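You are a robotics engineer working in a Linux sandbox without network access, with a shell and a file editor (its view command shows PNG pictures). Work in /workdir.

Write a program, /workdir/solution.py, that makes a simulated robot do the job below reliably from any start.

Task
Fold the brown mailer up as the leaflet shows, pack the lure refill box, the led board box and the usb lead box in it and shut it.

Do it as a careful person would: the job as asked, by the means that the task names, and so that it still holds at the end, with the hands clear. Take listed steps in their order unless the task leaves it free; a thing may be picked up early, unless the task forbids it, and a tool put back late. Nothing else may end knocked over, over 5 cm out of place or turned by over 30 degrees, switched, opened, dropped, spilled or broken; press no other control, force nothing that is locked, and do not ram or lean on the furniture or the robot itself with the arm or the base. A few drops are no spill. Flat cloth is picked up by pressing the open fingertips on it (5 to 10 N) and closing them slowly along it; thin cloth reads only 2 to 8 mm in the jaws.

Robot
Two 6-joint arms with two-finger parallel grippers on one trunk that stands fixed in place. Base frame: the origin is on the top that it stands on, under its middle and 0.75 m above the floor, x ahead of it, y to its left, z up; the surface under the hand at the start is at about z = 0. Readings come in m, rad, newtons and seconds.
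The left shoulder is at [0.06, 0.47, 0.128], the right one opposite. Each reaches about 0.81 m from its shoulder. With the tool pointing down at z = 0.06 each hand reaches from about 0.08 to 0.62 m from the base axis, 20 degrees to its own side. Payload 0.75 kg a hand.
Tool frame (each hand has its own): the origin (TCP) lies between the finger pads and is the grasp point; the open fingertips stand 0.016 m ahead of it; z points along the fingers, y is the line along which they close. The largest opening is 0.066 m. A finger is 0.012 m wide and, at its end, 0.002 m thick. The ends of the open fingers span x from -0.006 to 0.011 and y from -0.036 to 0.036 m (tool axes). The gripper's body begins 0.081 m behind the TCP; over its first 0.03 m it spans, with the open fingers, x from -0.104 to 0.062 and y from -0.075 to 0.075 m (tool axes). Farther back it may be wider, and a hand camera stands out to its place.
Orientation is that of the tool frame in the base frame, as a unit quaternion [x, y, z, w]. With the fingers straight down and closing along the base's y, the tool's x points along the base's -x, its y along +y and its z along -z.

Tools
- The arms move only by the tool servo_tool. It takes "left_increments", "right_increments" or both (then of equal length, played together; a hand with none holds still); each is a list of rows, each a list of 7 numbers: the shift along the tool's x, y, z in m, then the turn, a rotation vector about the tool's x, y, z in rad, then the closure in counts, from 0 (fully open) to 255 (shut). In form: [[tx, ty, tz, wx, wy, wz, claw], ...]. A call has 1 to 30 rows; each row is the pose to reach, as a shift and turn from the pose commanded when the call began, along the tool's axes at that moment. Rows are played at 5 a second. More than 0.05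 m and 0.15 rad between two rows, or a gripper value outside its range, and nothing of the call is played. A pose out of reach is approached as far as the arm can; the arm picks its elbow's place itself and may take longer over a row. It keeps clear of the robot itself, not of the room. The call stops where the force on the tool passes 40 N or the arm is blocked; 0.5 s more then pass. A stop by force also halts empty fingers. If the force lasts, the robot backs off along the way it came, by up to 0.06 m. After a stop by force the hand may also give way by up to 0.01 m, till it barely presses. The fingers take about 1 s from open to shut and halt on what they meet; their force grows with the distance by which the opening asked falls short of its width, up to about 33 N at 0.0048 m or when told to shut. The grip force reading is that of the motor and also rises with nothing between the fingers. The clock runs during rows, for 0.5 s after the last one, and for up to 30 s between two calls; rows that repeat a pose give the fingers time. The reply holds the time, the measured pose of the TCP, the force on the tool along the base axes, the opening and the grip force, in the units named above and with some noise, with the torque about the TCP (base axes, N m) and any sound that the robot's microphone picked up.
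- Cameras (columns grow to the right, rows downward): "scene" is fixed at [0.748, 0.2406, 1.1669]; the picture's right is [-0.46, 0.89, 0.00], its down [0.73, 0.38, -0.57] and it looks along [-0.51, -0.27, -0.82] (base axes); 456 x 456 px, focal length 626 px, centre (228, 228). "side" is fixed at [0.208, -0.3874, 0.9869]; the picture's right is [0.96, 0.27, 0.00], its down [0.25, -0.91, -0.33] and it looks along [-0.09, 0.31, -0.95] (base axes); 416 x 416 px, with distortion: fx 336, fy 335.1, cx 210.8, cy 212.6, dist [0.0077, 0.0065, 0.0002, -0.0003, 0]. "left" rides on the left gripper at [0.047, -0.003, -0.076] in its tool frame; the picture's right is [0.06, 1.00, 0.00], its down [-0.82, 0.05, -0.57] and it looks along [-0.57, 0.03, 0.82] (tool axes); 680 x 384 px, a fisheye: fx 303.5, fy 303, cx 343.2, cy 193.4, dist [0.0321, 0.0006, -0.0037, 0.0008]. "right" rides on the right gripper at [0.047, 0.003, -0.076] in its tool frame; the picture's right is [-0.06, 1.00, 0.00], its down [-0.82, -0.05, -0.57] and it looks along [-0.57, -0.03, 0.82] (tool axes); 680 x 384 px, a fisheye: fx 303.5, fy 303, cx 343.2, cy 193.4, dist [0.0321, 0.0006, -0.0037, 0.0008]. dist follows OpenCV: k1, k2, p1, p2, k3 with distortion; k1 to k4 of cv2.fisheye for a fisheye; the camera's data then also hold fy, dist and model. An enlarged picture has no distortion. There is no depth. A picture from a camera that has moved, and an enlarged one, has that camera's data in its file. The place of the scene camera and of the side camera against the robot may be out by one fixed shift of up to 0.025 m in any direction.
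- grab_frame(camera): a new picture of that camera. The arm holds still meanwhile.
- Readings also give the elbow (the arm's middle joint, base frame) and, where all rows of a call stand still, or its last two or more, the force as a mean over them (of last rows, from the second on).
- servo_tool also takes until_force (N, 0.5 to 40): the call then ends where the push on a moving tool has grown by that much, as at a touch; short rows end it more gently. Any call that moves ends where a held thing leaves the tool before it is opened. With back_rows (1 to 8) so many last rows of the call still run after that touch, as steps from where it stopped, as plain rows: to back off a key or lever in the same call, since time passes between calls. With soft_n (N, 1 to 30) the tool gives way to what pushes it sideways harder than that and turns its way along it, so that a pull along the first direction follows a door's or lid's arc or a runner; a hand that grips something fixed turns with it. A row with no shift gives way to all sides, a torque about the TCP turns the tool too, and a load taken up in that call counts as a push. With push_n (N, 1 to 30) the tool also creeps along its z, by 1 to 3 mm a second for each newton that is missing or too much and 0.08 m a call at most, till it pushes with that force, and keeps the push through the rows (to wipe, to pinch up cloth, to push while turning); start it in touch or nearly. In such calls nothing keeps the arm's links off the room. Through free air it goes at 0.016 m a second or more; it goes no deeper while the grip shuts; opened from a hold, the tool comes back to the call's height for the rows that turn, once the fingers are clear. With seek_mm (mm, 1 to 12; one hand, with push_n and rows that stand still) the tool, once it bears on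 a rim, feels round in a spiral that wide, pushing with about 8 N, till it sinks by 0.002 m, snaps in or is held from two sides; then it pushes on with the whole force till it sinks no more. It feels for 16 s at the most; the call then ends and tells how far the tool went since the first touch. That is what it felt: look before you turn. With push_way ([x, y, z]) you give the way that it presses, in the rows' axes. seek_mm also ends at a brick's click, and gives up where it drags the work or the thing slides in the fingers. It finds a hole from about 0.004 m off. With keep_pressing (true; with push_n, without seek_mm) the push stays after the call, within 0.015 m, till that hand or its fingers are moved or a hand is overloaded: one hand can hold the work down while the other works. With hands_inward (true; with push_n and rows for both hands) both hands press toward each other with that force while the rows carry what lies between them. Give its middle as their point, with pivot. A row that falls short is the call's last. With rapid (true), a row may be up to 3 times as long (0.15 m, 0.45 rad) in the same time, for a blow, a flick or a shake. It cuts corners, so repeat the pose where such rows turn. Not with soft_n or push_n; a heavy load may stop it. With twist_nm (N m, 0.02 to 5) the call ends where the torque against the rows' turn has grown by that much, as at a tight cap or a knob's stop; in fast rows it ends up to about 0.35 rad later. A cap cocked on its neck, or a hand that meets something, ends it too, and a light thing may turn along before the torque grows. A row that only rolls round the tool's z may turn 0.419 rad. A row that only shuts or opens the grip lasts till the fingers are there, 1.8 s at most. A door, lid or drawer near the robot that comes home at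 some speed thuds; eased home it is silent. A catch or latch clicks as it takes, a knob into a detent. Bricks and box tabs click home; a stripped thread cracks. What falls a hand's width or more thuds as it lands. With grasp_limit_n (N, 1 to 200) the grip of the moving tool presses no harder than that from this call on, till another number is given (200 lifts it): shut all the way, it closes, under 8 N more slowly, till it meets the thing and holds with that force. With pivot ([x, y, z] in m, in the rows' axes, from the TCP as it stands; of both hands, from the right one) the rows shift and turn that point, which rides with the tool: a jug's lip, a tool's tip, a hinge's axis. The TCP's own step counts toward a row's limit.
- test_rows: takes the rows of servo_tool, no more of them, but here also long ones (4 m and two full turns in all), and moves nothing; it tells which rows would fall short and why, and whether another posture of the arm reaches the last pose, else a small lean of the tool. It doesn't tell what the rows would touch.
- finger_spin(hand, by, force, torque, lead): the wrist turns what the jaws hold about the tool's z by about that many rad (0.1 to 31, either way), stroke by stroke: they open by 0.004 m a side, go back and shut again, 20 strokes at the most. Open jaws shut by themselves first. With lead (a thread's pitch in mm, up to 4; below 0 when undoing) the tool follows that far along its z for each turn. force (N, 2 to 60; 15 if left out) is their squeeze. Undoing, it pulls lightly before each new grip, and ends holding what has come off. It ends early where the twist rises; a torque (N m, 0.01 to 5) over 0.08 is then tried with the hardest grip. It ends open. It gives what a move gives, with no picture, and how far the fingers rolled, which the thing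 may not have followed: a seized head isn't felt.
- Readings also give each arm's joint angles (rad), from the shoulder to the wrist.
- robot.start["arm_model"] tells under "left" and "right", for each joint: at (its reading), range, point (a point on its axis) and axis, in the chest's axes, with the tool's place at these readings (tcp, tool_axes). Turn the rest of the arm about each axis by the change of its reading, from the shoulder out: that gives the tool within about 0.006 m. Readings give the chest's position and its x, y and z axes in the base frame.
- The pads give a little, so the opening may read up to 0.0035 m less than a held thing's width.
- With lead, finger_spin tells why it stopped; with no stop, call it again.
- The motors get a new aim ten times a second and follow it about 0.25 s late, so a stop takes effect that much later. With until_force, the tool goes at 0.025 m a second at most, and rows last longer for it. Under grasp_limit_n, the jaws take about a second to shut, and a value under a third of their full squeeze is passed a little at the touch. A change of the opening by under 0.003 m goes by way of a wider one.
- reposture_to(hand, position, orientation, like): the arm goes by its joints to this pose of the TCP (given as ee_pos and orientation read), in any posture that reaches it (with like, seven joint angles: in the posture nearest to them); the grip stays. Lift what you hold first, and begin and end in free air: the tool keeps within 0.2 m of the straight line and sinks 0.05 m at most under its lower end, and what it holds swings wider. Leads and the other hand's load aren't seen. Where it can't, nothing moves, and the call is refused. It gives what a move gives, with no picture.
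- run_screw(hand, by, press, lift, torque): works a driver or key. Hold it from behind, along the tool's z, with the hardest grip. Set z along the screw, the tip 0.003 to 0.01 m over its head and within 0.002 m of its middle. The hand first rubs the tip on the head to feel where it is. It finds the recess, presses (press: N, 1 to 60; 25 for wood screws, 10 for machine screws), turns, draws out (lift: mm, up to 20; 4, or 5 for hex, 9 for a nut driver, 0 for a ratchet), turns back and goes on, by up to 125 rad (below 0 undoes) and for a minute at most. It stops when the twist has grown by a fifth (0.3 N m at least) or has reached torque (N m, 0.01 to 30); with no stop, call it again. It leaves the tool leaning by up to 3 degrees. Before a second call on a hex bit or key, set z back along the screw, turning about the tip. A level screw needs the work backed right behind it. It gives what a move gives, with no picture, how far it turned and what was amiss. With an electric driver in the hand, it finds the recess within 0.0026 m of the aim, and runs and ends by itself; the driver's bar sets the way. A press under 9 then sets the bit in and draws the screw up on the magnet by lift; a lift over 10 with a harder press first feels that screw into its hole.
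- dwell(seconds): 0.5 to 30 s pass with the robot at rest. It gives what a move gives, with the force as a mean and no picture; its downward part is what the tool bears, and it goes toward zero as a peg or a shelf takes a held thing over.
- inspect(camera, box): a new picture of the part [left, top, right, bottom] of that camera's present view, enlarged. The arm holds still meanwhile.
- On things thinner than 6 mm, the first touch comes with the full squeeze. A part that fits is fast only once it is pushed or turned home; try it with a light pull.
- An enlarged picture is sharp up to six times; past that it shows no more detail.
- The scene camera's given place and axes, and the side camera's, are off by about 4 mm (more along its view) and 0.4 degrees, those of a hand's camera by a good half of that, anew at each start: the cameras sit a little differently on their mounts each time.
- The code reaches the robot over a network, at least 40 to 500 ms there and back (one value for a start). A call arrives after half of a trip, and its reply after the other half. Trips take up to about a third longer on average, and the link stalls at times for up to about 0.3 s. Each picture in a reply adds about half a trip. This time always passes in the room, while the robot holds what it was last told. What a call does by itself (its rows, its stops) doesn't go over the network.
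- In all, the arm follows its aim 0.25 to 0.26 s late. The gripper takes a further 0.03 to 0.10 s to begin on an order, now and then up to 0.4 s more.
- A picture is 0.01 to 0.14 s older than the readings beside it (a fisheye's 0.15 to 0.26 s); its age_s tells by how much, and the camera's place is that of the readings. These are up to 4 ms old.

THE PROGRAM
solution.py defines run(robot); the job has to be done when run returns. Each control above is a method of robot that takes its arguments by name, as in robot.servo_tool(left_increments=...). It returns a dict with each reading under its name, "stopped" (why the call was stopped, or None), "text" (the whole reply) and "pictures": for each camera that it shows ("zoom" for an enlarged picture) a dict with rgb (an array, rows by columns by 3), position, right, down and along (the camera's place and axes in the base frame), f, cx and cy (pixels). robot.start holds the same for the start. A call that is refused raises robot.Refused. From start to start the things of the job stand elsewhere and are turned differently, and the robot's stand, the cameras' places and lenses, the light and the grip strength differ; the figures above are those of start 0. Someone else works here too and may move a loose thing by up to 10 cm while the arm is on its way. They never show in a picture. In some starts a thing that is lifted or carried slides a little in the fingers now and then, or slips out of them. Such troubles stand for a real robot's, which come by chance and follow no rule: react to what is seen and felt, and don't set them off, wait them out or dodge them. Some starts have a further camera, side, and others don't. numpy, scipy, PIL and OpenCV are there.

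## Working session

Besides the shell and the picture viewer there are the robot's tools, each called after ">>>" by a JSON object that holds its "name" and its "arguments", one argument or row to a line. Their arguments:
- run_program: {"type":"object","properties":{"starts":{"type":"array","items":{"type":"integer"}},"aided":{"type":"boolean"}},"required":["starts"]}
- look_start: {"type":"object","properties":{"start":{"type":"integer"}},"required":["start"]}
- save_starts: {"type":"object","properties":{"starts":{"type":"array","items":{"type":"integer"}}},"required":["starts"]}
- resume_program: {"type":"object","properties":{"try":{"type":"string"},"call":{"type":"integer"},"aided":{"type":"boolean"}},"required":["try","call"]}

Start 0 reads:
time: 0.0
left_ee_pos: [0.3528, 0.0323, 0.2052]
left_orientation: [0.0, 1.0, 0.007, -0.004]
left_force: [-0.6, 0.0, 0.1]
left_torque: [0.0, -0.02, 0.02]
left_opening: 0.0657
left_gripper_force: 0.1
left_joint angles: [0.981, 0.733, 0.0, 0.518, 0.0, 1.906, 0.979]
left_elbow: [0.1956, 0.2654, 0.3096]
right_ee_pos: [0.3382, -0.2463, 0.278]
right_orientation: [-0.001, 1.0, -0.003, -0.004]
right_force: [-0.1, 0.2, 0.4]
right_torque: [-0.02, 0.0, -0.02]
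right_opening: 0.0659
right_gripper_force: 0.1
right_joint angles: [0.677, 0.012, 0.0, 1.389, 0.0, 1.751, 0.675]
right_elbow: [0.1095, -0.4276, 0.4284]
chest position: [0.0001, 0.0001, 0.1281]
chest axes: [[1.0, -0.0002, 0.0], [0.0002, 1.0, 0.0], [0.0, 0.0, 1.0]]
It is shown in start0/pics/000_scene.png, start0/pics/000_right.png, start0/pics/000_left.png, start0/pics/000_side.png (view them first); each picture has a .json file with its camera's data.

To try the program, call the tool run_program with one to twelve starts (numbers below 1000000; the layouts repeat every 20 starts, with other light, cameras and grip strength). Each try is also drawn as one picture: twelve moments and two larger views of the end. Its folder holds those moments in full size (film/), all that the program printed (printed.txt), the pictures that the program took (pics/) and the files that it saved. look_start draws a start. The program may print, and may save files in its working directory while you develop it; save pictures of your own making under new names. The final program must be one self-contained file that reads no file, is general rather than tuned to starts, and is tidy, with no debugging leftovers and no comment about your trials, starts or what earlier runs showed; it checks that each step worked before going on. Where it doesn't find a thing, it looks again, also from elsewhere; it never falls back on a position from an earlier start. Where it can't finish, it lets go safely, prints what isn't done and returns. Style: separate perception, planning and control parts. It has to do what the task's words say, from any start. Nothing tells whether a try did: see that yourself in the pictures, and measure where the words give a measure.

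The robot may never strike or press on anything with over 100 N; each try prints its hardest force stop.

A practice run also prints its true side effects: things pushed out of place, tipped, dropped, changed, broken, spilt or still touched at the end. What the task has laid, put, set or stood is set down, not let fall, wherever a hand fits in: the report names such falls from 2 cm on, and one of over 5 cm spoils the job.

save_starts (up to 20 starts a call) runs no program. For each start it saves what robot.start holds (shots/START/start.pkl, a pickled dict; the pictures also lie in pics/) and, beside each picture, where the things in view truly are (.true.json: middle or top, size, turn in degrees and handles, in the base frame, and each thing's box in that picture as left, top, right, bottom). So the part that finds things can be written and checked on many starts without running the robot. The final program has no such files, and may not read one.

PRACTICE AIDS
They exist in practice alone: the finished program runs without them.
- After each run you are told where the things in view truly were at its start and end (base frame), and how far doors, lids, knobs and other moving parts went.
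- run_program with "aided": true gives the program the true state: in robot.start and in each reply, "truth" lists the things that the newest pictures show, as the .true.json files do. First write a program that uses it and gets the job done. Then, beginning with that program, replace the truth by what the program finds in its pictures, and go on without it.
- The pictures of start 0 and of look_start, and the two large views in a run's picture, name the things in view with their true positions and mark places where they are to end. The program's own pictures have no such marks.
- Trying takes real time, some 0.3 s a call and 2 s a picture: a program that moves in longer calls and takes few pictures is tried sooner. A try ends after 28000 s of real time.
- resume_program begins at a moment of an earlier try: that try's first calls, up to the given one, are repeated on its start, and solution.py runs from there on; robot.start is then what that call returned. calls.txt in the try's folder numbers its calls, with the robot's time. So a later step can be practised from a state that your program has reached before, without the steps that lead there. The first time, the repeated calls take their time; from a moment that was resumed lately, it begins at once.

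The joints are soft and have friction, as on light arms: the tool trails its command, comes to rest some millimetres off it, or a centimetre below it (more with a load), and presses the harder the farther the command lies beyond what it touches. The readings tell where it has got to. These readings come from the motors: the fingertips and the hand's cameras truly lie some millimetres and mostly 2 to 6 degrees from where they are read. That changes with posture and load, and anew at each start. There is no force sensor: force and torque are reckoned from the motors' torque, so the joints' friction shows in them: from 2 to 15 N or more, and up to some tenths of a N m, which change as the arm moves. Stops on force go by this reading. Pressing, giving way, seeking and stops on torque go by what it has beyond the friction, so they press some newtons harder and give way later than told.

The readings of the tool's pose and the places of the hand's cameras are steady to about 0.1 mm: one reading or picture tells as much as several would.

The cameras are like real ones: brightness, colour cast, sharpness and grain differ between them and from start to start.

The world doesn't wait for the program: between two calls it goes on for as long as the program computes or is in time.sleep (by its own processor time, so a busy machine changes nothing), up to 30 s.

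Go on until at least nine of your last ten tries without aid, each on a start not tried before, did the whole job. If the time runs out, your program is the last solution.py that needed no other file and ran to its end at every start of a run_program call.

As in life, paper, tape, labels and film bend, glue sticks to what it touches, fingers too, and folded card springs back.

```bash
cd /workdir; ls -laR . | head -60; cat start0/pics/*.json; nproc; free -g; python3 -V; pip list 2>/dev/null
```

```text
.:
total 16
drwxr-xr-x  4 agent agent 4096 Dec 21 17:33 .
drwxr-xr-x 22 root  root  4096 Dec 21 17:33 ..
drwxr-xr-x  2 agent agent 4096 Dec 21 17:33 pics
drwxr-xr-x  3 agent agent 4096 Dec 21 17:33 start0

./pics:
total 8
drwxr-xr-x 2 agent agent 4096 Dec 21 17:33 .
drwxr-xr-x 4 agent agent 4096 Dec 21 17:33 ..

./start0:
total 12
drwxr-xr-x 3 agent agent 4096 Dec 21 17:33 .
drwxr-xr-x 4 agent agent 4096 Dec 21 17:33 ..
drwxr-xr-x 2 agent agent 4096 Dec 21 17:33 pics

./start0/pics:
total 1264
drwxr-xr-x 2 agent agent   4096 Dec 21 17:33 .
drwxr-xr-x 3 agent agent   4096 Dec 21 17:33 ..
-rw-r--r-- 1 agent agent    274 Jan  1  1970 000_left.json
-rw-r--r-- 1 agent agent 336296 Jan  1  1970 000_left.png
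-rw-r--r-- 1 agent agent    276 Jan  1  1970 000_right.json
-rw-r--r-- 1 agent agent 321654 Jan  1  1970 000_right.png
-rw-r--r-- 1 agent agent    197 Jan  1  1970 000_scene.json
-rw-r--r-- 1 agent agent 319002 Jan  1  1970 000_scene.png
-rw-r--r-- 1 agent agent    275 Jan  1  1970 000_side.json
-rw-r--r-- 1 agent agent 284877 Jan  1  1970 000_side.png
{"position": [0.3062, 0.0283, 0.2817], "right": [-0.0595, 0.9982, 0.0146], "down": [0.8212, 0.0407, 0.5692], "along": [0.5676, 0.0459, -0.8221], "f": 303.5, "cx": 343.2, "cy": 193.4, "fy": 303.0, "dist": [0.0321, 0.0006, -0.0037, 0.0008], "model": "fisheye", "age_s": 0.202}{"position": [0.2915, -0.2432, 0.3542], "right": [0.0574, 0.9983, -0.0061], "down": [0.8202, -0.0437, 0.5703], "along": [0.569, -0.0377, -0.8214], "f": 303.5, "cx": 343.2, "cy": 193.4, "fy": 303.0, "dist": [0.0321, 0.0006, -0.0037, 0.0008], "model": "fisheye", "age_s": 0.177}{"position": [0.748, 0.2406, 1.1669], "right": [-0.4645, 0.8856, 0.0], "down": [0.7272, 0.3814, -0.5707], "along": [-0.5054, -0.2651, -0.8211], "f": 626.4, "cx": 228.0, "cy": 228.0, "age_s": 0.118}{"position": [0.208, -0.3874, 0.9869], "right": [0.9636, 0.2672, 0.0], "down": [0.2526, -0.9109, -0.3263], "along": [-0.0872, 0.3145, -0.9453], "f": 336.0, "cx": 210.8, "cy": 212.6, "fy": 335.1, "dist": [0.0077, 0.0065, 0.0002, -0.0003, 0], "model": "radial", "age_s": 0.088}2
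               total        used        free      shared  buff/cache   available
Mem:               3           0           3           0           0           3
Swap:              0           0           0
Python 3.13.15
```

View /workdir/start0/pics/000_scene.png

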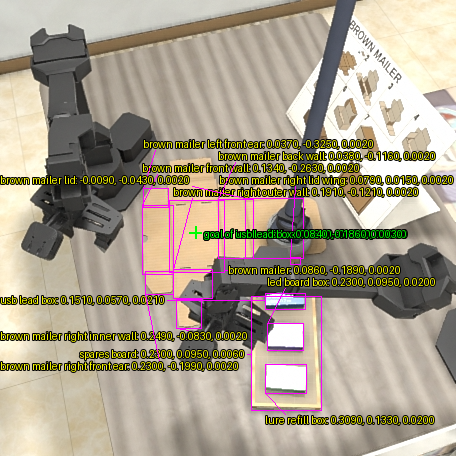

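View /workdir/start0/pics/000_side.png

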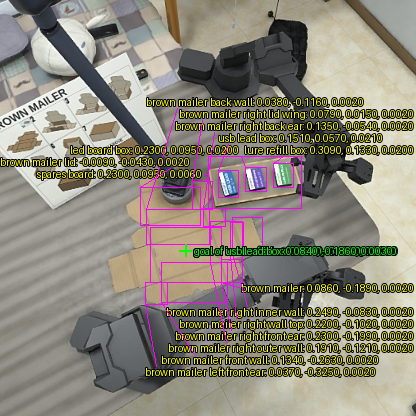

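View /workdir/start0/pics/000_left.png

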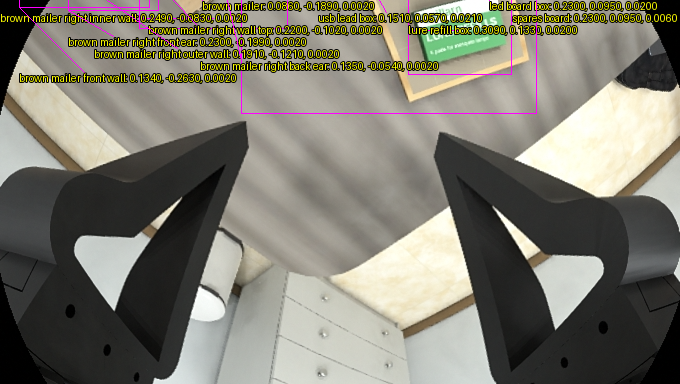

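View /workdir/start0/pics/000_right.png

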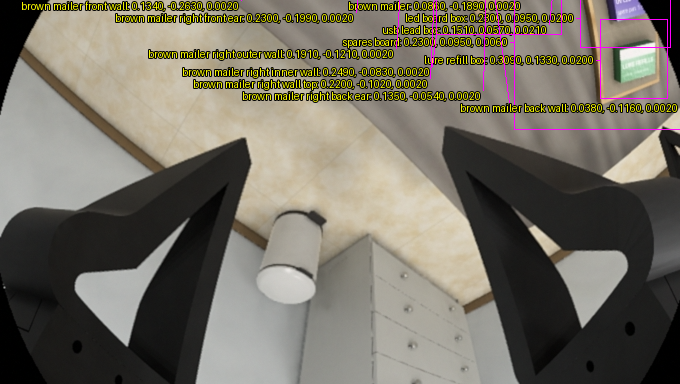

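>>> {"name": "save_starts", "arguments": {
  "starts": [0,1,2,3,4,5,6,7,8,9,10,11,12,13,14,15,16,17,18,19]
}}

```text
shots/0: start.pkl, pics/000_scene.true.json, pics/000_right.true.json, pics/000_left.true.json, pics/000_side.true.json
shots/1: start.pkl, pics/000_scene.true.json, pics/000_right.true.json, pics/000_left.true.json, pics/000_side.true.json
shots/2: start.pkl, pics/000_scene.true.json, pics/000_right.true.json, pics/000_left.true.json, pics/000_side.true.json
shots/3: start.pkl, pics/000_scene.true.json, pics/000_right.true.json, pics/000_left.true.json, pics/000_side.true.json
shots/4: start.pkl, pics/000_scene.true.json, pics/000_right.true.json, pics/000_left.true.json, pics/000_side.true.json
shots/5: start.pkl, pics/000_scene.true.json, pics/000_right.true.json, pics/000_left.true.json, pics/000_side.true.json
shots/6: start.pkl, pics/000_scene.true.json, pics/000_right.true.json, pics/000_left.true.json, pics/000_side.true.json
shots/7: start.pkl, pics/000_scene.true.json, pics/000_right.true.json, pics/000_left.true.json, pics/000_side.true.json
shots/8: start.pkl, pics/000_scene.true.json, pics/000_right.true.json, pics/000_left.true.json, pics/000_side.true.json
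shots/9: start.pkl, pics/000_scene.true.json, pics/000_right.true.json, pics/000_left.true.json, pics/000_side.true.json
shots/10: start.pkl, pics/000_scene.true.json, pics/000_right.true.json, pics/000_left.true.json, pics/000_side.true.json
shots/11: start.pkl, pics/000_scene.true.json, pics/000_right.true.json, pics/000_left.true.json, pics/000_side.true.json
shots/12: start.pkl, pics/000_scene.true.json, pics/000_right.true.json, pics/000_left.true.json, pics/000_side.true.json
shots/13: start.pkl, pics/000_scene.true.json, pics/000_right.true.json, pics/000_left.true.json, pics/000_side.true.json
shots/14: start.pkl, pics/000_scene.true.json, pics/000_right.true.json, pics/000_left.true.json, pics/000_side.true.json
shots/15: start.pkl, pics/000_scene.true.json, pics/000_right.true.json, pics/000_left.true.json, pics/000_side.true.json
shots/16: start.pkl, pics/000_scene.true.json, pics/000_right.true.json, pics/000_left.true.json, pics/000_side.true.json
shots/17: start.pkl, pics/000_scene.true.json, pics/000_right.true.json, pics/000_left.true.json, pics/000_side.true.json
shots/18: start.pkl, pics/000_scene.true.json, pics/000_right.true.json, pics/000_left.true.json, pics/000_side.true.json
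shots/19: start.pkl, pics/000_scene.true.json, pics/000_right.true.json, pics/000_left.true.json, pics/000_side.true.json
```

```bash
cd /workdir; ls -R shots/0; python3 - <<'E'
import json,pickle
d=json.load(open('shots/0/pics/000_scene.true.json'))
print(json.dumps(d,indent=0).replace('\n',' ')[:12000])
s=pickle.load(open('shots/0/start.pkl','rb'))
for k,v in s.items():
    if k!='pictures': print(k,repr(v)[:3000])
print({k:list(v) for k,v in s['pictures'].items()})
E
```

```text
shots/0:
pics
start.pkl

shots/0/pics:
000_left.json
000_left.png
000_left.true.json
000_right.json
000_right.png
000_right.true.json
000_scene.json
000_scene.png
000_scene.true.json
000_side.json
000_side.png
000_side.true.json
{ "time_s": 0.0, "things": [ { "name": "brown mailer", "centre": [ 0.086, -0.189, 0.002 ], "size": [ 0.186, 0.113, 0.003 ], "yaw": 33.0, "tilt": 0, "foot_top_z": [ 0.0, 0.003 ], "box": [ 169, 200, 224, 272 ] }, { "name": "lure refill box", "centre": [ 0.309, 0.133, 0.02 ], "size": [ 0.075, 0.046, 0.016 ], "yaw": 112.0, "tilt": 0, "foot_top_z": [ 0.012, 0.028 ], "box": [ 265, 364, 306, 393 ] }, { "name": "brown mailer inside", "top": [ 0.084, -0.186, 0.003 ], "size": [ 0.142, 0.086 ], "yaw": 33.0 }, { "name": "led board box", "centre": [ 0.23, 0.095, 0.02 ], "size": [ 0.07, 0.05, 0.016 ], "yaw": 116.0, "tilt": 0, "foot_top_z": [ 0.012, 0.028 ], "box": [ 267, 323, 303, 350 ] }, { "name": "usb lead box", "centre": [ 0.151, 0.057, 0.021 ], "size": [ 0.08, 0.042, 0.017 ], "yaw": 119.0, "tilt": 0, "foot_top_z": [ 0.012, 0.029 ], "box": [ 265, 293, 305, 309 ] }, { "name": "spares board", "centre": [ 0.23, 0.095, 0.006 ], "size": [ 0.13, 0.28, 0.012 ], "yaw": 116.0, "tilt": 0, "foot_top_z": [ 0.0, 0.012 ], "box": [ 251, 296, 321, 410 ] }, { "name": "brown mailer right inner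 wall", "centre": [ 0.249, -0.083, 0.002 ], "handles": [ [ 0.268, -0.071, 0.002 ] ], "moves": "turns", "axis": [ 0.55, -0.84, 0.0 ], "pivot": [ 0.223, -0.1, 0.002 ], "now": 0.0, "shut_open": [ 90.0, 0.0 ], "box": [ 176, 299, 201, 328 ] }, { "name": "brown mailer right wall top", "centre": [ 0.22, -0.102, 0.002 ], "moves": "turns", "axis": [ 0.55, -0.84, 0.0 ], "pivot": [ 0.217, -0.104, 0.002 ], "now": 0.0, "shut_open": [ 90.0, 0.0 ] }, { "name": "brown mailer right front ear", "centre": [ 0.23, -0.199, 0.002 ], "handles": [ [ 0.244, -0.185, 0.002 ] ], "moves": "turns", "axis": [ 0.55, -0.84, 0.0 ], "pivot": [ 0.21, -0.215, 0.002 ], "now": -0.0, "shut_open": [ 90.0, 0.0 ], "box": [ 145, 271, 173, 294 ] }, { "name": "brown mailer right outer wall", "centre": [ 0.191, -0.121, 0.002 ], "moves": "turns", "axis": [ 0.55, -0.84, 0.0 ], "pivot": [ 0.164, -0.138, 0.002 ], "now": -0.0, "shut_open": [ 90.0, 0.0 ], "box": [ 173, 269, 212, 298 ] }, { "name": "brown mailer right back ear", "centre": [ 0.135, -0.054, 0.002 ], "handles": [ [ 0.153, -0.047, 0.002 ] ], "moves": "turns", "axis": [ 0.55, -0.84, 0.0 ], "pivot": [ 0.113, -0.066, 0.002 ], "now": 0.0, "shut_open": [ 90.0, 0.0 ] }, { "name": "brown mailer right lid wing", "centre": [ 0.079, 0.015, 0.002 ], "handles": [ [ 0.091, 0.037, 0.002 ] ], "moves": "turns", "axis": [ 0.55, -0.84, 0.0 ], "pivot": [ 0.06, 0.0, 0.002 ], "now": 0.0, "shut_open": [ 90.0, 0.0 ], "box": [ 290, 257, 300, 264 ] }, { "name": "brown mailer front wall", "centre": [ 0.134, -0.263, 0.002 ], "moves": "turns", "axis": [ -0.84, -0.55, 0.0 ], "pivot": [ 0.117, -0.237, 0.002 ], "now": 0.0, "shut_open": [ 90.0, 0.0 ], "box": [ 142, 205, 173, 274 ] }, { "name": "brown mailer back wall", "centre": [ 0.038, -0.116, 0.002 ], "moves": "turns", "axis": [ 0.84, 0.55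, 0.0 ], "pivot": [ 0.055, -0.142, 0.002 ], "now": -0.0, "shut_open": [ 90.0, 0.0 ], "box": [ 218, 199, 253, 258 ] }, { "name": "brown mailer left front ear", "centre": [ 0.037, -0.325, 0.002 ], "handles": [ [ 0.019, -0.332, 0.002 ] ], "moves": "turns", "axis": [ -0.55, 0.84, 0.0 ], "pivot": [ 0.059, -0.313, 0.002 ], "now": -0.0, "shut_open": [ 90.0, 0.0 ], "box": [ 143, 188, 168, 207 ] }, { "name": "brown mailer lid", "centre": [ -0.009, -0.043, 0.002 ], "moves": "turns", "axis": [ 0.84, 0.55, 0.0 ], "pivot": [ 0.021, -0.089, 0.002 ], "now": -0.0, "shut_open": [ 90.0, 0.0 ], "box": [ 245, 198, 303, 258 ] } ] }
stopped None
text 'time: 0.0\nleft_ee_pos: [0.3528, 0.0323, 0.2052]\nleft_orientation: [0.0, 1.0, 0.007, -0.004]\nleft_force: [-0.6, 0.0, 0.1]\nleft_torque: [0.0, -0.02, 0.02]\nleft_opening: 0.0657\nleft_gripper_force: 0.1\nleft_joint angles: [0.981, 0.733, 0.0, 0.518, 0.0, 1.906, 0.979]\nleft_elbow: [0.1956, 0.2654, 0.3096]\nright_ee_pos: [0.3382, -0.2463, 0.278]\nright_orientation: [-0.001, 1.0, -0.003, -0.004]\nright_force: [-0.1, 0.2, 0.4]\nright_torque: [-0.02, 0.0, -0.02]\nright_opening: 0.0659\nright_gripper_force: 0.1\nright_joint angles: [0.677, 0.012, 0.0, 1.389, 0.0, 1.751, 0.675]\nright_elbow: [0.1095, -0.4276, 0.4284]\nchest position: [0.0001, 0.0001, 0.1281]\nchest axes: [[1.0, -0.0002, 0.0], [0.0002, 1.0, 0.0], [0.0, 0.0, 1.0]]'
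time 0.0
left_ee_pos [0.3528, 0.0323, 0.2052]
left_orientation [0.0, 1.0, 0.007, -0.004]
left_force [-0.6, 0.0, 0.1]
left_torque [0.0, -0.02, 0.02]
left_opening 0.0657
left_gripper_force 0.1
left_joint angles [0.981, 0.733, 0.0, 0.518, 0.0, 1.906, 0.979]
left_elbow [0.1956, 0.2654, 0.3096]
right_ee_pos [0.3382, -0.2463, 0.278]
right_orientation [-0.001, 1.0, -0.003, -0.004]
right_force [-0.1, 0.2, 0.4]
right_torque [-0.02, 0.0, -0.02]
right_opening 0.0659
right_gripper_force 0.1
right_joint angles [0.677, 0.012, 0.0, 1.389, 0.0, 1.751, 0.675]
right_elbow [0.1095, -0.4276, 0.4284]
chest position [0.0001, 0.0001, 0.1281]
chest axes [[1.0, -0.0002, 0.0], [0.0002, 1.0, 0.0], [0.0, 0.0, 1.0]]
arm_model {'left': {'at': [0.98088, 0.73374, 0.0, 0.51889, 0.0007, 1.90625, 0.97965], 'range': [[-3.05433, 3.05433], [-1.81514, 1.22173], [0.0, 0.0], [0.03491, 3.10669], [-3.05433, 3.05433], [-1.8326, 2.19911], [-3.05433, 3.05433]], 'point': [[0.06, 0.47, -0.048], [0.06, 0.47, 0.0], [0.06, 0.47, 0.0], [0.1963, 0.2663, 0.183], [0.302, 0.1084, 0.2455], [0.3548, 0.0295, 0.2768], [0.3538, 0.031, 0.1721]], 'axis': [[0.0, 0.0, -1.0], [0.831, 0.5562, 0.0], [0.0, 0.0, 0.0], [0.831, 0.5562, 0.0], [-0.5283, 0.7893, -0.3128], [0.8312, 0.556, -0.0007], [0.0102, -0.0139, 0.9999]], 'slides': [False, False, False, False, False, False, False], 'tcp': [0.3529, 0.0323, 0.0771], 'tool_axes': [[-1.0, 0.0007, 0.0094], [0.0008, 0.9999, 0.0139], [-0.0094, 0.0139, -0.9999]]}, 'right': {'at': [0.67719, 0.01292, 0.0, 1.38893, 0.00035, 1.75039, 0.67474], 'range': [[-3.05433, 3.05433], [-1.81514, 1.22173], [0.0, 0.0], [0.03491, 3.10669], [-3.05433, 3.05433], [-1.8326, 2.19911], [-3.05433, 3.05433]], 'point': [[0.06, -0.47, -0.048], [0.06, -0.47, 0.0], [0.06, -0.47, 0.0], [0.1094, -0.4303, 0.2992], [0.2631, -0.3067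, 0.3329], [0.3399, -0.245, 0.3497], [0.339, -0.2456, 0.245]], 'axis': [[0.0, 0.0, 1.0], [-0.6266, 0.7793, 0.0], [0.0, 0.0, 0.0], [-0.6266, 0.7793, 0.0], [0.7682, 0.6177, 0.1682], [-0.6267, 0.7793, 0.0004], [-0.0085, -0.0063, -0.9999]], 'slides': [False, False, False, False, False, False, False], 'tcp': [0.3383, -0.2462, 0.15], 'tool_axes': [[-1.0, -0.0018, 0.0077], [-0.0018, 1.0, -0.0062], [-0.0077, -0.0063, -1.0]]}}
{'scene': ['position', 'right', 'down', 'along', 'f', 'cx', 'cy', 'age_s', 'rgb'], 'right': ['position', 'right', 'down', 'along', 'f', 'cx', 'cy', 'fy', 'dist', 'model', 'age_s', 'rgb'], 'left': ['position', 'right', 'down', 'along', 'f', 'cx', 'cy', 'fy', 'dist', 'model', 'age_s', 'rgb'], 'side': ['position', 'right', 'down', 'along', 'f', 'cx', 'cy', 'fy', 'dist', 'model', 'age_s', 'rgb']}
```

```bash
cd /workdir; mkdir -p my; python3 - <<'E'
import json,pickle,glob
import numpy as np, cv2
ims=[];ims2=[]
for i in range(20):
    s=pickle.load(open(f'shots/{i}/start.pkl','rb'))
    th={}
    for f in glob.glob(f'shots/{i}/pics/*.true.json'):
        for t in json.load(open(f))['things']: th[t['name']]=t
    print(i,[ (n,th[n].get('centre'),th[n].get('size'),th[n].get('yaw')) for n in th if 'size' in th[n] and 'centre' in th[n]])
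    print('   ',s['arm_model']['left']['point'][1],s['arm_model']['right']['point'][1],s['chest position'],s['left_ee_pos'],s['right_ee_pos'],{k:(v['position'],v['rgb'].shape,v['f']) for k,v in s['pictures'].items() if k in('scene','side')})
    im=cv2.resize(s['pictures']['scene']['rgb'],(456,456)).copy();cv2.putText(im,str(i),(5,25),0,1,(255,0,0),2);ims.append(im)
    if 'side' in s['pictures']:
        im=cv2.resize(s['pictures']['side']['rgb'],(456,456)).copy();cv2.putText(im,str(i),(5,25),0,1,(255,0,0),2);ims2.append(im)
def grid(ims,n):
    while len(ims)%n: ims=ims+[ims[0]*0]
    return np.vstack([np.hstack(ims[i:i+n]) for i in range(0,len(ims),n)])[:,:,::-1]
cv2.imwrite('my/sc_a.png',grid(ims[:12],4));cv2.imwrite('my/sc_b.png',grid(ims[12:],4))
cv2.imwrite('my/sd_a.png',grid(ims2[:12],4))
print(sorted(th))
E
```

```text
0 [('brown mailer', [0.086, -0.189, 0.002], [0.186, 0.113, 0.003], 33.0), ('lure refill box', [0.309, 0.133, 0.02], [0.075, 0.046, 0.016], 112.0), ('led board box', [0.23, 0.095, 0.02], [0.07, 0.05, 0.016], 116.0), ('usb lead box', [0.151, 0.057, 0.021], [0.08, 0.042, 0.017], 119.0), ('spares board', [0.23, 0.095, 0.006], [0.13, 0.28, 0.012], 116.0)]
    [0.06, 0.47, 0.0] [0.06, -0.47, 0.0] [0.0001, 0.0001, 0.1281] [0.3528, 0.0323, 0.2052] [0.3382, -0.2463, 0.278] {'scene': (array([0.748 , 0.2406, 1.1669]), (456, 456, 3), 626.4), 'side': (array([ 0.208 , -0.3874,  0.9869]), (416, 416, 3), 336.0)}
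1 [('brown mailer', [0.091, -0.124, 0.002], [0.186, 0.113, 0.003], 31.0), ('lure refill box', [0.415, -0.066, 0.02], [0.075, 0.046, 0.016], 2.0), ('led board box', [0.407, 0.021, 0.02], [0.07, 0.05, 0.016], 6.0), ('usb lead box', [0.398, 0.109, 0.021], [0.08, 0.042, 0.017], 9.0), ('spares board', [0.407, 0.021, 0.006], [0.13, 0.28, 0.012], 6.0)]
    [0.06, 0.47, 0.0] [0.06, -0.47, 0.0] [-0.0, 0.0, 0.1281] [0.3388, 0.1037, 0.2436] [0.2714, -0.2282, 0.3222] {'scene': (array([-0.2446, -0.5794,  0.7791]), (456, 456, 3), 387.8), 'side': (array([ 0.2964, -0.1681,  1.0609]), (416, 416, 3), 387.0)}
2 [('brown mailer', [0.231, 0.008, 0.002], [0.186, 0.113, 0.003], -130.0), ('lure refill box', [0.451, -0.34, 0.02], [0.075, 0.046, 0.016], 81.0), ('led board box', [0.363, -0.331, 0.02], [0.07, 0.05, 0.016], 84.0), ('usb lead box', [0.276, -0.323, 0.021], [0.08, 0.042, 0.017], 88.0), ('spares board', [0.363, -0.331, 0.006], [0.13, 0.28, 0.012], 84.0)]
    [0.06, 0.47, 0.0] [0.06, -0.47, 0.0] [0.0, -0.0001, 0.128] [0.3961, 0.4703, 0.2042] [0.3293, -0.3849, 0.3343] {'scene': (array([-0.4222,  0.8497,  0.8633]), (456, 456, 3), 621.8), 'side': (array([-0.0357, -0.0927,  1.0313]), (416, 416, 3), 475.4)}
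3 [('brown mailer', [0.11, 0.164, 0.002], [0.186, 0.113, 0.003], -72.0), ('lure refill box', [0.184, -0.284, 0.02], [0.075, 0.046, 0.016], -97.0), ('led board box', [0.272, -0.29, 0.02], [0.07, 0.05, 0.016], -94.0), ('usb lead box', [0.36, -0.296, 0.021], [0.08, 0.042, 0.017], -90.0), ('spares board', [0.272, -0.29, 0.006], [0.13, 0.28, 0.012], -94.0), ('mailer leaflet', [0.539, 0.024, 0.133], [0.42, 0.193, 0.265], -95.0)]
    [0.06, 0.47, 0.0] [0.06, -0.47, 0.0] [-0.0, 0.0, 0.128] [0.2865, 0.0447, 0.2653] [0.3114, -0.2792, 0.3031] {'scene': (array([-0.3589, -0.4702,  1.1728]), (456, 456, 3), 608.7), 'side': (array([-0.2938,  0.2405,  1.2998]), (416, 416, 3), 567.0)}
4 [('brown mailer', [0.269, -0.15, 0.002], [0.186, 0.113, 0.003], 112.0), ('lure refill box', [0.355, 0.206, 0.02], [0.075, 0.046, 0.016], 37.0), ('led board box', [0.298, 0.272, 0.02], [0.07, 0.05, 0.016], 40.0), ('usb lead box', [0.241, 0.339, 0.021], [0.08, 0.042, 0.017], 44.0), ('spares board', [0.298, 0.272, 0.006], [0.13, 0.28, 0.012], 40.0)]
    [0.06, 0.47, 0.0] [0.06, -0.47, 0.0] [-0.0, 0.0001, 0.128] [0.2863, 0.2095, 0.3183] [0.3492, -0.0598, 0.206] {'scene': (array([0.5757, 0.6915, 0.596 ]), (456, 456, 3), 412.6), 'side': (array([ 0.4627, -0.0338,  1.0203]), (416, 416, 3), 393.9)}
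5 [('brown mailer', [0.111, -0.163, 0.002], [0.186, 0.113, 0.003], 71.0), ('lure refill box', [0.407, 0.157, 0.02], [0.075, 0.046, 0.016], 166.0), ('led board box', [0.391, 0.07, 0.02], [0.07, 0.05, 0.016], 170.0), ('usb lead box', [0.375, -0.016, 0.021], [0.08, 0.042, 0.017], 173.0), ('spares board', [0.391, 0.07, 0.006], [0.13, 0.28, 0.012], 170.0)]
    [0.06, 0.47, 0.0] [0.06, -0.47, 0.0] [-0.0, 0.0001, 0.1279] [0.3422, 0.0923, 0.2304] [0.3566, -0.219, 0.2076] {'scene': (array([-0.2323, -0.6337,  0.6753]), (456, 456, 3), 392.7), 'side': (array([ 0.4581, -0.029 ,  0.9979]), (416, 416, 3), 356.4)}
6 [('brown mailer', [0.103, -0.186, 0.002], [0.186, 0.113, 0.003], 52.0), ('lure refill box', [0.114, 0.207, 0.02], [0.075, 0.046, 0.016], -129.0), ('led board box', [0.186, 0.156, 0.02], [0.07, 0.05, 0.016], -126.0), ('usb lead box', [0.257, 0.104, 0.021], [0.08, 0.042, 0.017], -122.0), ('spares board', [0.186, 0.156, 0.006], [0.13, 0.28, 0.012], -126.0)]
    [0.06, 0.47, 0.0] [0.06, -0.47, 0.0] [0.0, 0.0001, 0.1278] [0.3402, 0.099, 0.2074] [0.3033, -0.1837, 0.3005] {'scene': (array([0.9951, 0.167 , 0.9221]), (456, 456, 3), 626.4), 'side': (array([ 0.4273, -0.0117,  0.9451]), (416, 416, 3), 385.4)}
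7 [('brown mailer', [0.073, -0.231, 0.002], [0.186, 0.113, 0.003], 20.0), ('lure refill box', [0.295, 0.182, 0.02], [0.075, 0.046, 0.016], 127.0), ('led board box', [0.228, 0.125, 0.02], [0.07, 0.05, 0.016], 131.0), ('usb lead box', [0.161, 0.068, 0.021], [0.08, 0.042, 0.017], 134.0), ('spares board', [0.228, 0.125, 0.006], [0.13, 0.28, 0.012], 131.0)]
    [0.06, 0.47, 0.0] [0.06, -0.47, 0.0] [-0.0001, -0.0001, 0.1278] [0.2901, 0.0103, 0.2057] [0.3243, -0.2647, 0.2623] {'scene': (array([0.8645, 0.0294, 0.5929]), (456, 456, 3), 436.6), 'side': (array([-0.0375, -0.3837,  0.977 ]), (416, 416, 3), 391.5)}
8 [('brown mailer', [0.206, -0.016, 0.002], [0.186, 0.113, 0.003], -109.0), ('lure refill box', [0.133, -0.321, 0.02], [0.075, 0.046, 0.016], -94.0), ('led board box', [0.221, -0.322, 0.02], [0.07, 0.05, 0.016], -91.0), ('usb lead box', [0.309, -0.322, 0.021], [0.08, 0.042, 0.017], -87.0), ('spares board', [0.221, -0.322, 0.006], [0.13, 0.28, 0.012], -91.0)]
    [0.06, 0.47, 0.0] [0.06, -0.47, 0.0] [-0.0001, 0.0001, 0.1282] [0.3958, 0.4706, 0.2049] [0.2841, -0.3071, 0.3374] {'scene': (array([-0.3807,  0.8636,  1.509 ]), (456, 456, 3), 626.4), 'side': (array([ 0.0978, -0.0435,  1.085 ]), (416, 416, 3), 341.3)}
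9 [('brown mailer', [0.167, 0.085, 0.002], [0.186, 0.113, 0.003], -85.0), ('lure refill box', [0.265, -0.399, 0.02], [0.075, 0.046, 0.016], 10.0), ('led board box', [0.244, -0.313, 0.02], [0.07, 0.05, 0.016], 14.0), ('usb lead box', [0.223, -0.228, 0.021], [0.08, 0.042, 0.017], 17.0), ('spares board', [0.244, -0.313, 0.006], [0.13, 0.28, 0.012], 14.0), ('mailer leaflet', [0.585, 0.086, 0.133], [0.42, 0.193, 0.265], -96.0)]
    [0.06, 0.47, 0.0] [0.06, -0.47, 0.0] [-0.0001, -0.0, 0.1281] [0.3959, 0.471, 0.2044] [0.3583, -0.3781, 0.3037] {'scene': (array([-0.1509,  0.4667,  0.8854]), (456, 456, 3), 449.5), 'side': (array([-0.0164, -0.2274,  1.0239]), (416, 416, 3), 394.0)}
10 [('brown mailer', [0.044, -0.201, 0.002], [0.186, 0.113, 0.003], 79.0), ('lure refill box', [0.188, 0.105, 0.02], [0.075, 0.046, 0.016], 21.0), ('led board box', [0.151, 0.185, 0.02], [0.07, 0.05, 0.016], 25.0), ('usb lead box', [0.114, 0.264, 0.021], [0.08, 0.042, 0.017], 28.0), ('spares board', [0.151, 0.185, 0.006], [0.13, 0.28, 0.012], 25.0)]
    [0.06, 0.47, 0.0] [0.06, -0.47, 0.0] [-0.0001, -0.0002, 0.1282] [0.3277, 0.135, 0.2357] [0.3235, -0.1455, 0.2539] {'scene': (array([-0.1529, -0.5605,  0.8827]), (456, 456, 3), 461.3), 'side': (array([ 0.5212, -0.1147,  1.3221]), (416, 416, 3), 567.0)}
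11 [('brown mailer', [0.242, 0.095, 0.002], [0.186, 0.113, 0.003], -63.0), ('lure refill box', [0.35, -0.252, 0.02], [0.075, 0.046, 0.016], 128.0), ('led board box', [0.284, -0.311, 0.02], [0.07, 0.05, 0.016], 132.0), ('usb lead box', [0.218, -0.37, 0.021], [0.08, 0.042, 0.017], 135.0), ('spares board', [0.284, -0.311, 0.006], [0.13, 0.28, 0.012], 132.0)]
    [0.06, 0.47, 0.0] [0.06, -0.47, 0.0] [0.0002, -0.0002, 0.128] [0.3955, 0.4697, 0.2045] [0.2888, -0.3027, 0.3029] {'scene': (array([-0.1457, -0.4234,  0.8675]), (456, 456, 3), 454.9), 'side': (array([0.0788, 0.2212, 1.0573]), (416, 416, 3), 339.2)}
12 [('brown mailer', [0.172, 0.097, 0.002], [0.186, 0.113, 0.003], -118.0), ('lure refill box', [0.183, -0.223, 0.02], [0.075, 0.046, 0.016], 96.0), ('led board box', [0.096, -0.238, 0.02], [0.07, 0.05, 0.016], 100.0), ('usb lead box', [0.009, -0.252, 0.021], [0.08, 0.042, 0.017], 103.0), ('spares board', [0.096, -0.238, 0.006], [0.13, 0.28, 0.012], 100.0)]
    [0.06, 0.47, 0.0] [0.06, -0.47, 0.0] [0.0001, -0.0002, 0.1281] [0.396, 0.4696, 0.2377] [0.3327, -0.4119, 0.2416] {'scene': (array([-0.6915,  0.775 ,  0.8388]), (456, 456, 3), 449.7), 'side': (array([-0.031 ,  0.0337,  1.1053]), (416, 416, 3), 329.5)}
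13 [('brown mailer', [0.075, -0.229, 0.002], [0.186, 0.113, 0.003], 18.0), ('lure refill box', [0.137, 0.162, 0.02], [0.075, 0.046, 0.016], -113.0), ('led board box', [0.22, 0.132, 0.02], [0.07, 0.05, 0.016], -109.0), ('usb lead box', [0.303, 0.103, 0.021], [0.08, 0.042, 0.017], -106.0), ('spares board', [0.22, 0.132, 0.006], [0.13, 0.28, 0.012], -109.0)]
    [0.06, 0.47, 0.0] [0.06, -0.47, 0.0] [0.0001, 0.0, 0.1279] [0.3522, 0.0392, 0.2053] [0.3264, -0.2616, 0.2654] {'scene': (array([-0.2792, -0.7423,  0.6531]), (456, 456, 3), 399.2), 'side': (array([ 0.2736, -0.235 ,  1.0331]), (416, 416, 3), 452.6)}
14 [('brown mailer', [0.223, 0.141, 0.002], [0.186, 0.113, 0.003], -104.0), ('lure refill box', [0.394, -0.308, 0.02], [0.075, 0.046, 0.016], 24.0), ('led board box', [0.354, -0.23, 0.02], [0.07, 0.05, 0.016], 27.0), ('usb lead box', [0.314, -0.152, 0.021], [0.08, 0.042, 0.017], 31.0), ('spares board', [0.354, -0.23, 0.006], [0.13, 0.28, 0.012], 27.0)]
    [0.06, 0.47, 0.0] [0.06, -0.47, 0.0] [-0.0001, 0.0001, 0.1282] [0.3433, 0.0868, 0.2063] [0.3681, -0.1986, 0.2083] {'scene': (array([0.8977, 0.3635, 0.6122]), (456, 456, 3), 447.6), 'side': (array([ 0.079 , -0.1122,  1.0084]), (416, 416, 3), 404.1)}
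15 [('brown mailer', [0.077, -0.215, 0.002], [0.186, 0.113, 0.003], 10.0), ('lure refill box', [0.349, 0.145, 0.02], [0.075, 0.046, 0.016], -141.0), ('led board box', [0.409, 0.08, 0.02], [0.07, 0.05, 0.016], -137.0), ('usb lead box', [0.468, 0.016, 0.021], [0.08, 0.042, 0.017], -134.0), ('spares board', [0.409, 0.08, 0.006], [0.13, 0.28, 0.012], -137.0)]
    [0.06, 0.47, 0.0] [0.06, -0.47, 0.0] [-0.0, 0.0, 0.1281] [0.3502, 0.0529, 0.2058] [0.3377, -0.291, 0.2638] {'scene': (array([-0.1173, -0.8049,  1.1998]), (456, 456, 3), 549.4), 'side': (array([ 0.231 , -0.2638,  1.0785]), (416, 416, 3), 329.8)}
16 [('brown mailer', [0.184, 0.079, 0.002], [0.186, 0.113, 0.003], -71.0), ('lure refill box', [0.264, -0.35, 0.02], [0.075, 0.046, 0.016], -90.0), ('led board box', [0.352, -0.344, 0.02], [0.07, 0.05, 0.016], -86.0), ('usb lead box', [0.44, -0.338, 0.021], [0.08, 0.042, 0.017], -83.0), ('spares board', [0.352, -0.344, 0.006], [0.13, 0.28, 0.012], -86.0)]
    [0.06, 0.47, 0.0] [0.06, -0.47, 0.0] [-0.0, -0.0001, 0.128] [0.3967, 0.4697, 0.2908] [0.2689, -0.3544, 0.2962] {'scene': (array([-0.2836,  0.5462,  0.7977]), (456, 456, 3), 365.7), 'side': (array([-0.0787, -0.0601,  1.0654]), (416, 416, 3), 337.1)}
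17 [('brown mailer', [0.159, 0.157, 0.002], [0.186, 0.113, 0.003], -81.0), ('lure refill box', [0.175, -0.261, 0.02], [0.075, 0.046, 0.016], -74.0), ('led board box', [0.258, -0.232, 0.02], [0.07, 0.05, 0.016], -71.0), ('usb lead box', [0.341, -0.202, 0.021], [0.08, 0.042, 0.017], -67.0), ('spares board', [0.258, -0.232, 0.006], [0.13, 0.28, 0.012], -71.0), ('mailer leaflet', [0.58, 0.014, 0.133], [0.42, 0.193, 0.265], -86.0)]
    [0.06, 0.47, 0.0] [0.06, -0.47, 0.0] [0.0, -0.0, 0.1279] [0.336, 0.1124, 0.2071] [0.3425, -0.2406, 0.2711] {'scene': (array([-0.2763,  0.5664,  0.6627]), (456, 456, 3), 495.6), 'side': (array([ 0.1047, -0.2642,  0.9726]), (416, 416, 3), 396.0)}
18 [('brown mailer', [0.17, 0.066, 0.002], [0.186, 0.113, 0.003], -108.0), ('lure refill box', [0.328, -0.251, 0.02], [0.075, 0.046, 0.016], 106.0), ('led board box', [0.245, -0.28, 0.02], [0.07, 0.05, 0.016], 109.0), ('usb lead box', [0.162, -0.309, 0.021], [0.08, 0.042, 0.017], 113.0)]
    [0.06, 0.47, 0.0] [0.06, -0.47, 0.0] [-0.0, 0.0, 0.128] [0.29, -0.0015, 0.2056] [0.3254, -0.3624, 0.3011] {'scene': (array([-0.2596, -0.5924,  0.5817]), (456, 456, 3), 520.7), 'side': (array([0.0899, 0.0533, 0.9942]), (416, 416, 3), 342.5)}
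19 [('brown mailer', [0.2, 0.102, 0.002], [0.186, 0.113, 0.003], -114.0), ('lure refill box', [0.243, -0.22, 0.02], [0.075, 0.046, 0.016], 99.0), ('led board box', [0.158, -0.24, 0.02], [0.07, 0.05, 0.016], 103.0), ('usb lead box', [0.072, -0.259, 0.021], [0.08, 0.042, 0.017], 106.0), ('mailer leaflet', [0.581, 0.045, 0.133], [0.42, 0.193, 0.265], -96.0)]
    [0.06, 0.47, 0.0] [0.06, -0.47, 0.0] [0.0001, -0.0, 0.128] [0.3534, 0.0277, 0.2049] [0.3204, -0.3434, 0.3074] {'scene': (array([-0.0106, -0.5479,  0.7988]), (456, 456, 3), 445.6), 'side': (array([-0.0796, -0.1037,  1.3412]), (416, 416, 3), 542.6)}
['brown mailer', 'brown mailer back wall', 'brown mailer inside', 'brown mailer left back ear', 'brown mailer left lid wing', 'brown mailer left outer wall', 'brown mailer lid', 'brown mailer right back ear', 'brown mailer right lid wing', 'brown mailer right outer wall', 'brown mailer right wall top', 'brown mailer tuck flap', 'led board box', 'lure refill box', 'mailer leaflet', 'usb lead box']
```

View /workdir/my/sc_a.png

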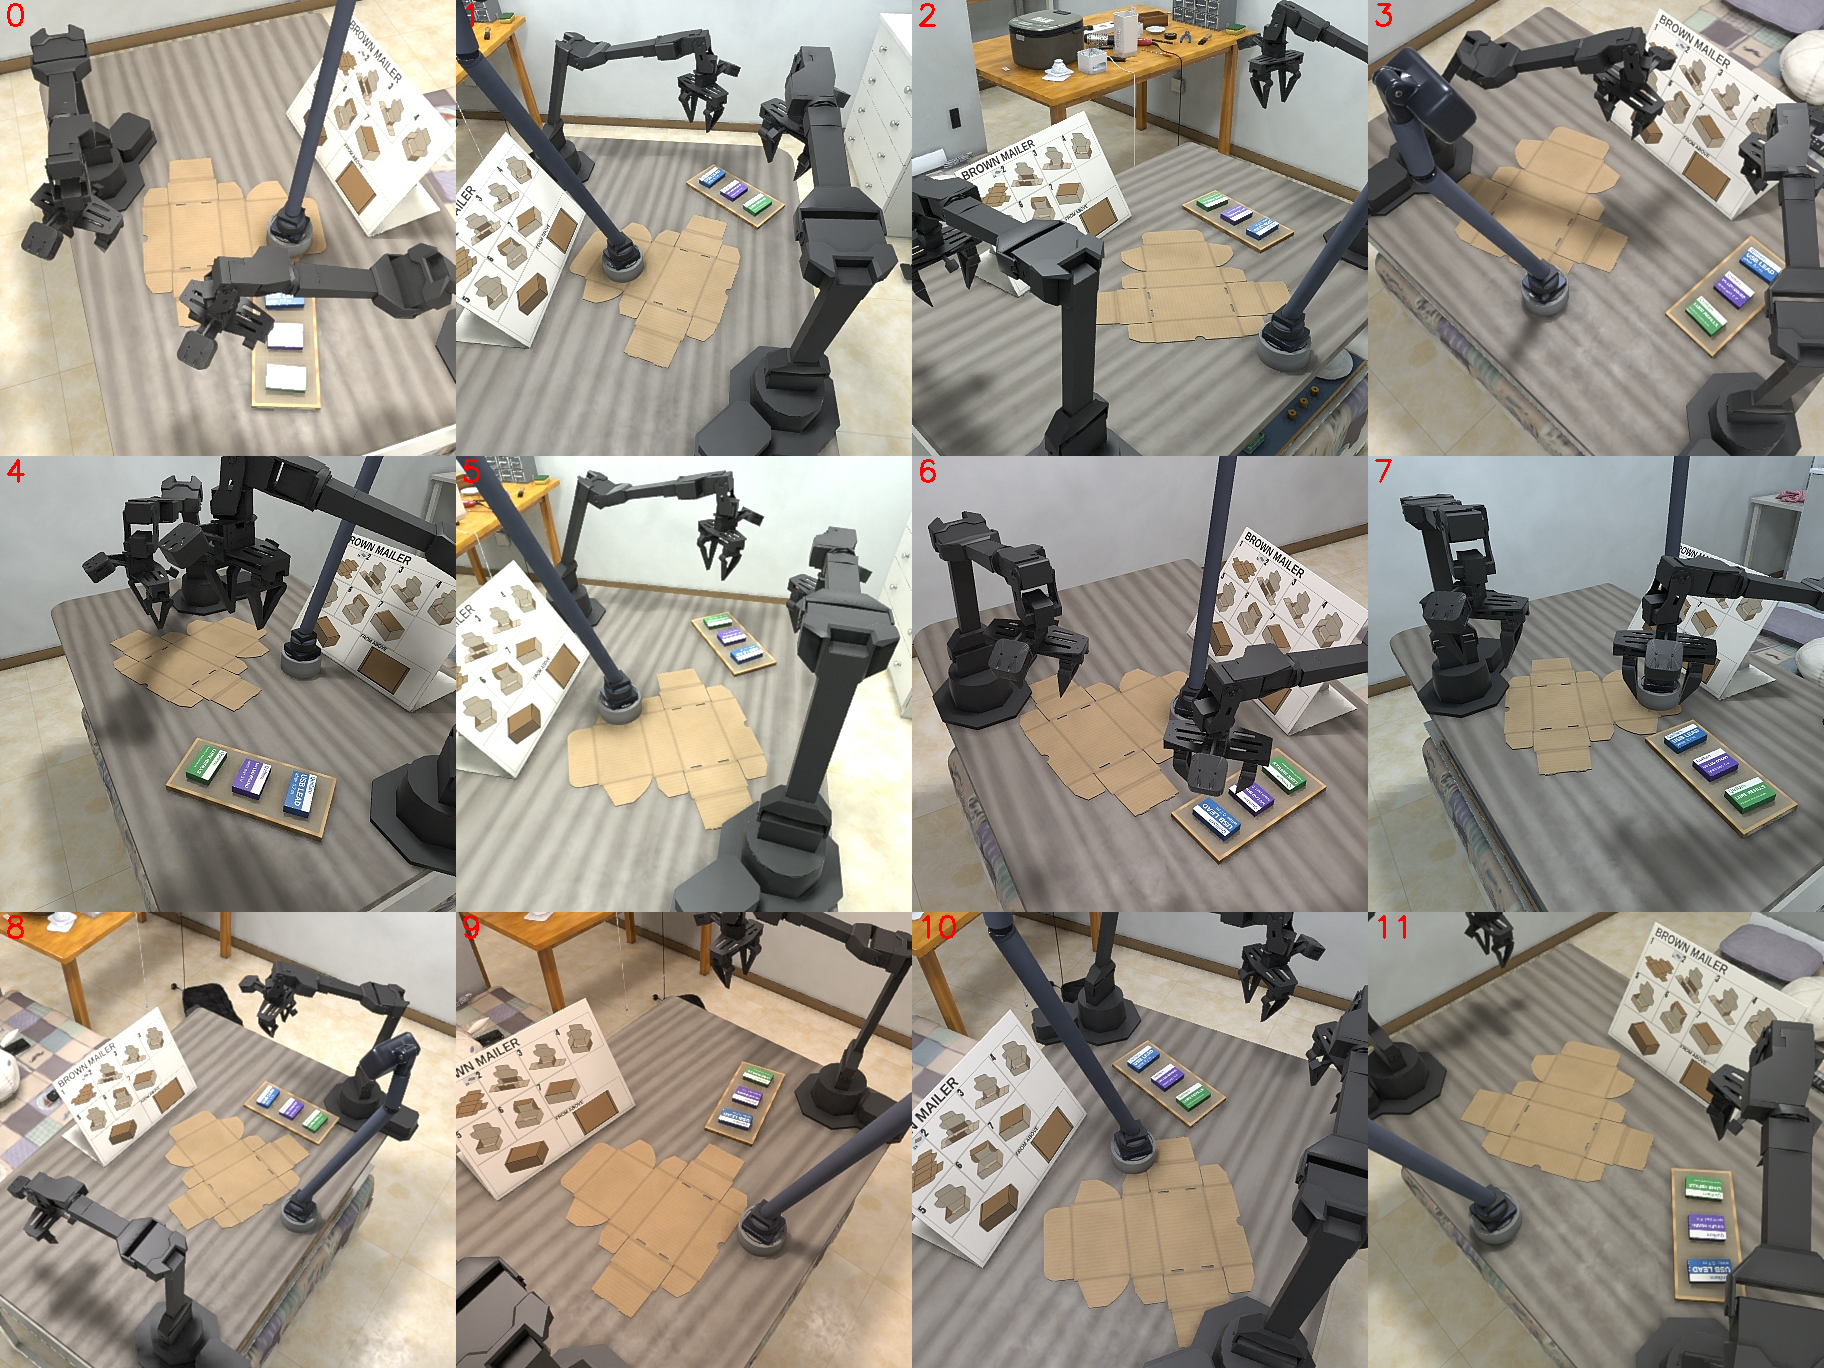

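View /workdir/my/sc_b.png

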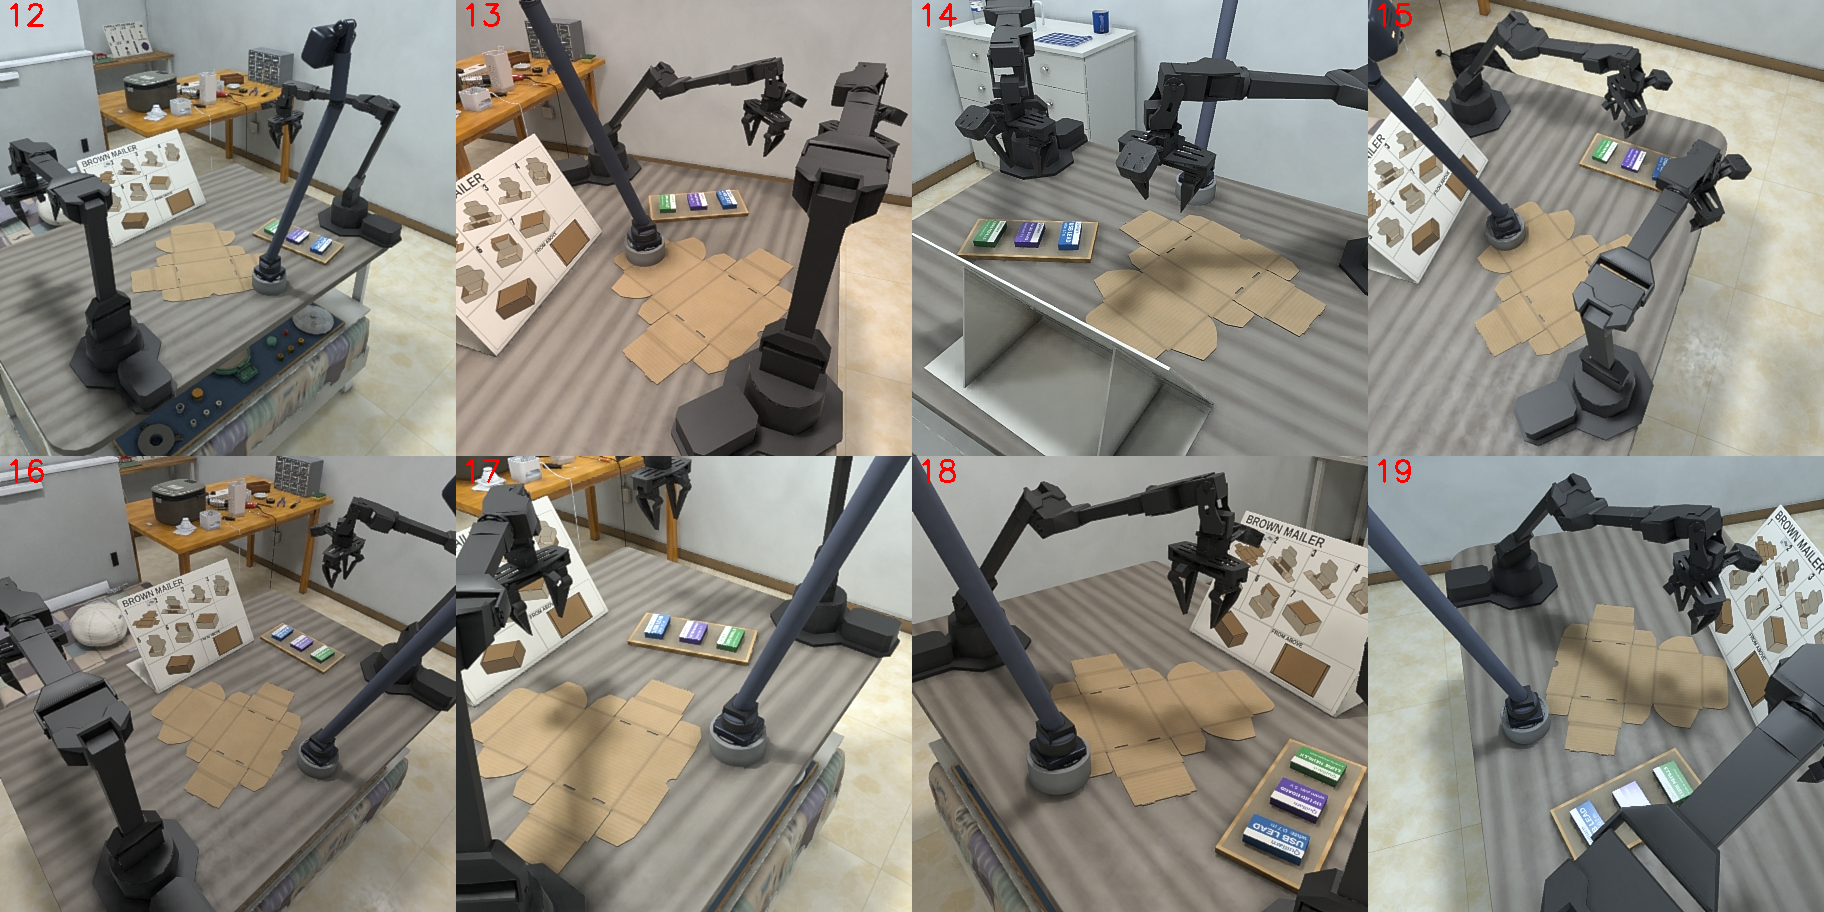

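```bash
cd /workdir; cat > solution.py <<'E'
import numpy as np, cv2
def run(robot):
    def z(cam,box,name):
        r=robot.inspect(camera=cam,box=box)
        p=r['pictures']['zoom']
        print(name,p['rgb'].shape,{k:v for k,v in p.items() if k!='rgb'}, list(r))
        print(r['text'])
    z('scene',[0,90,180,290],'leaf')
    z('scene',[0,120,90,210],'leaf')
    z('scene',[60,90,150,180],'leaf')
    z('scene',[0,190,90,280],'leaf')
    z('scene',[70,150,170,250],'leaf')
    z('scene',[90,215,300,425],'blank')
E
```

```text
(no output)
```

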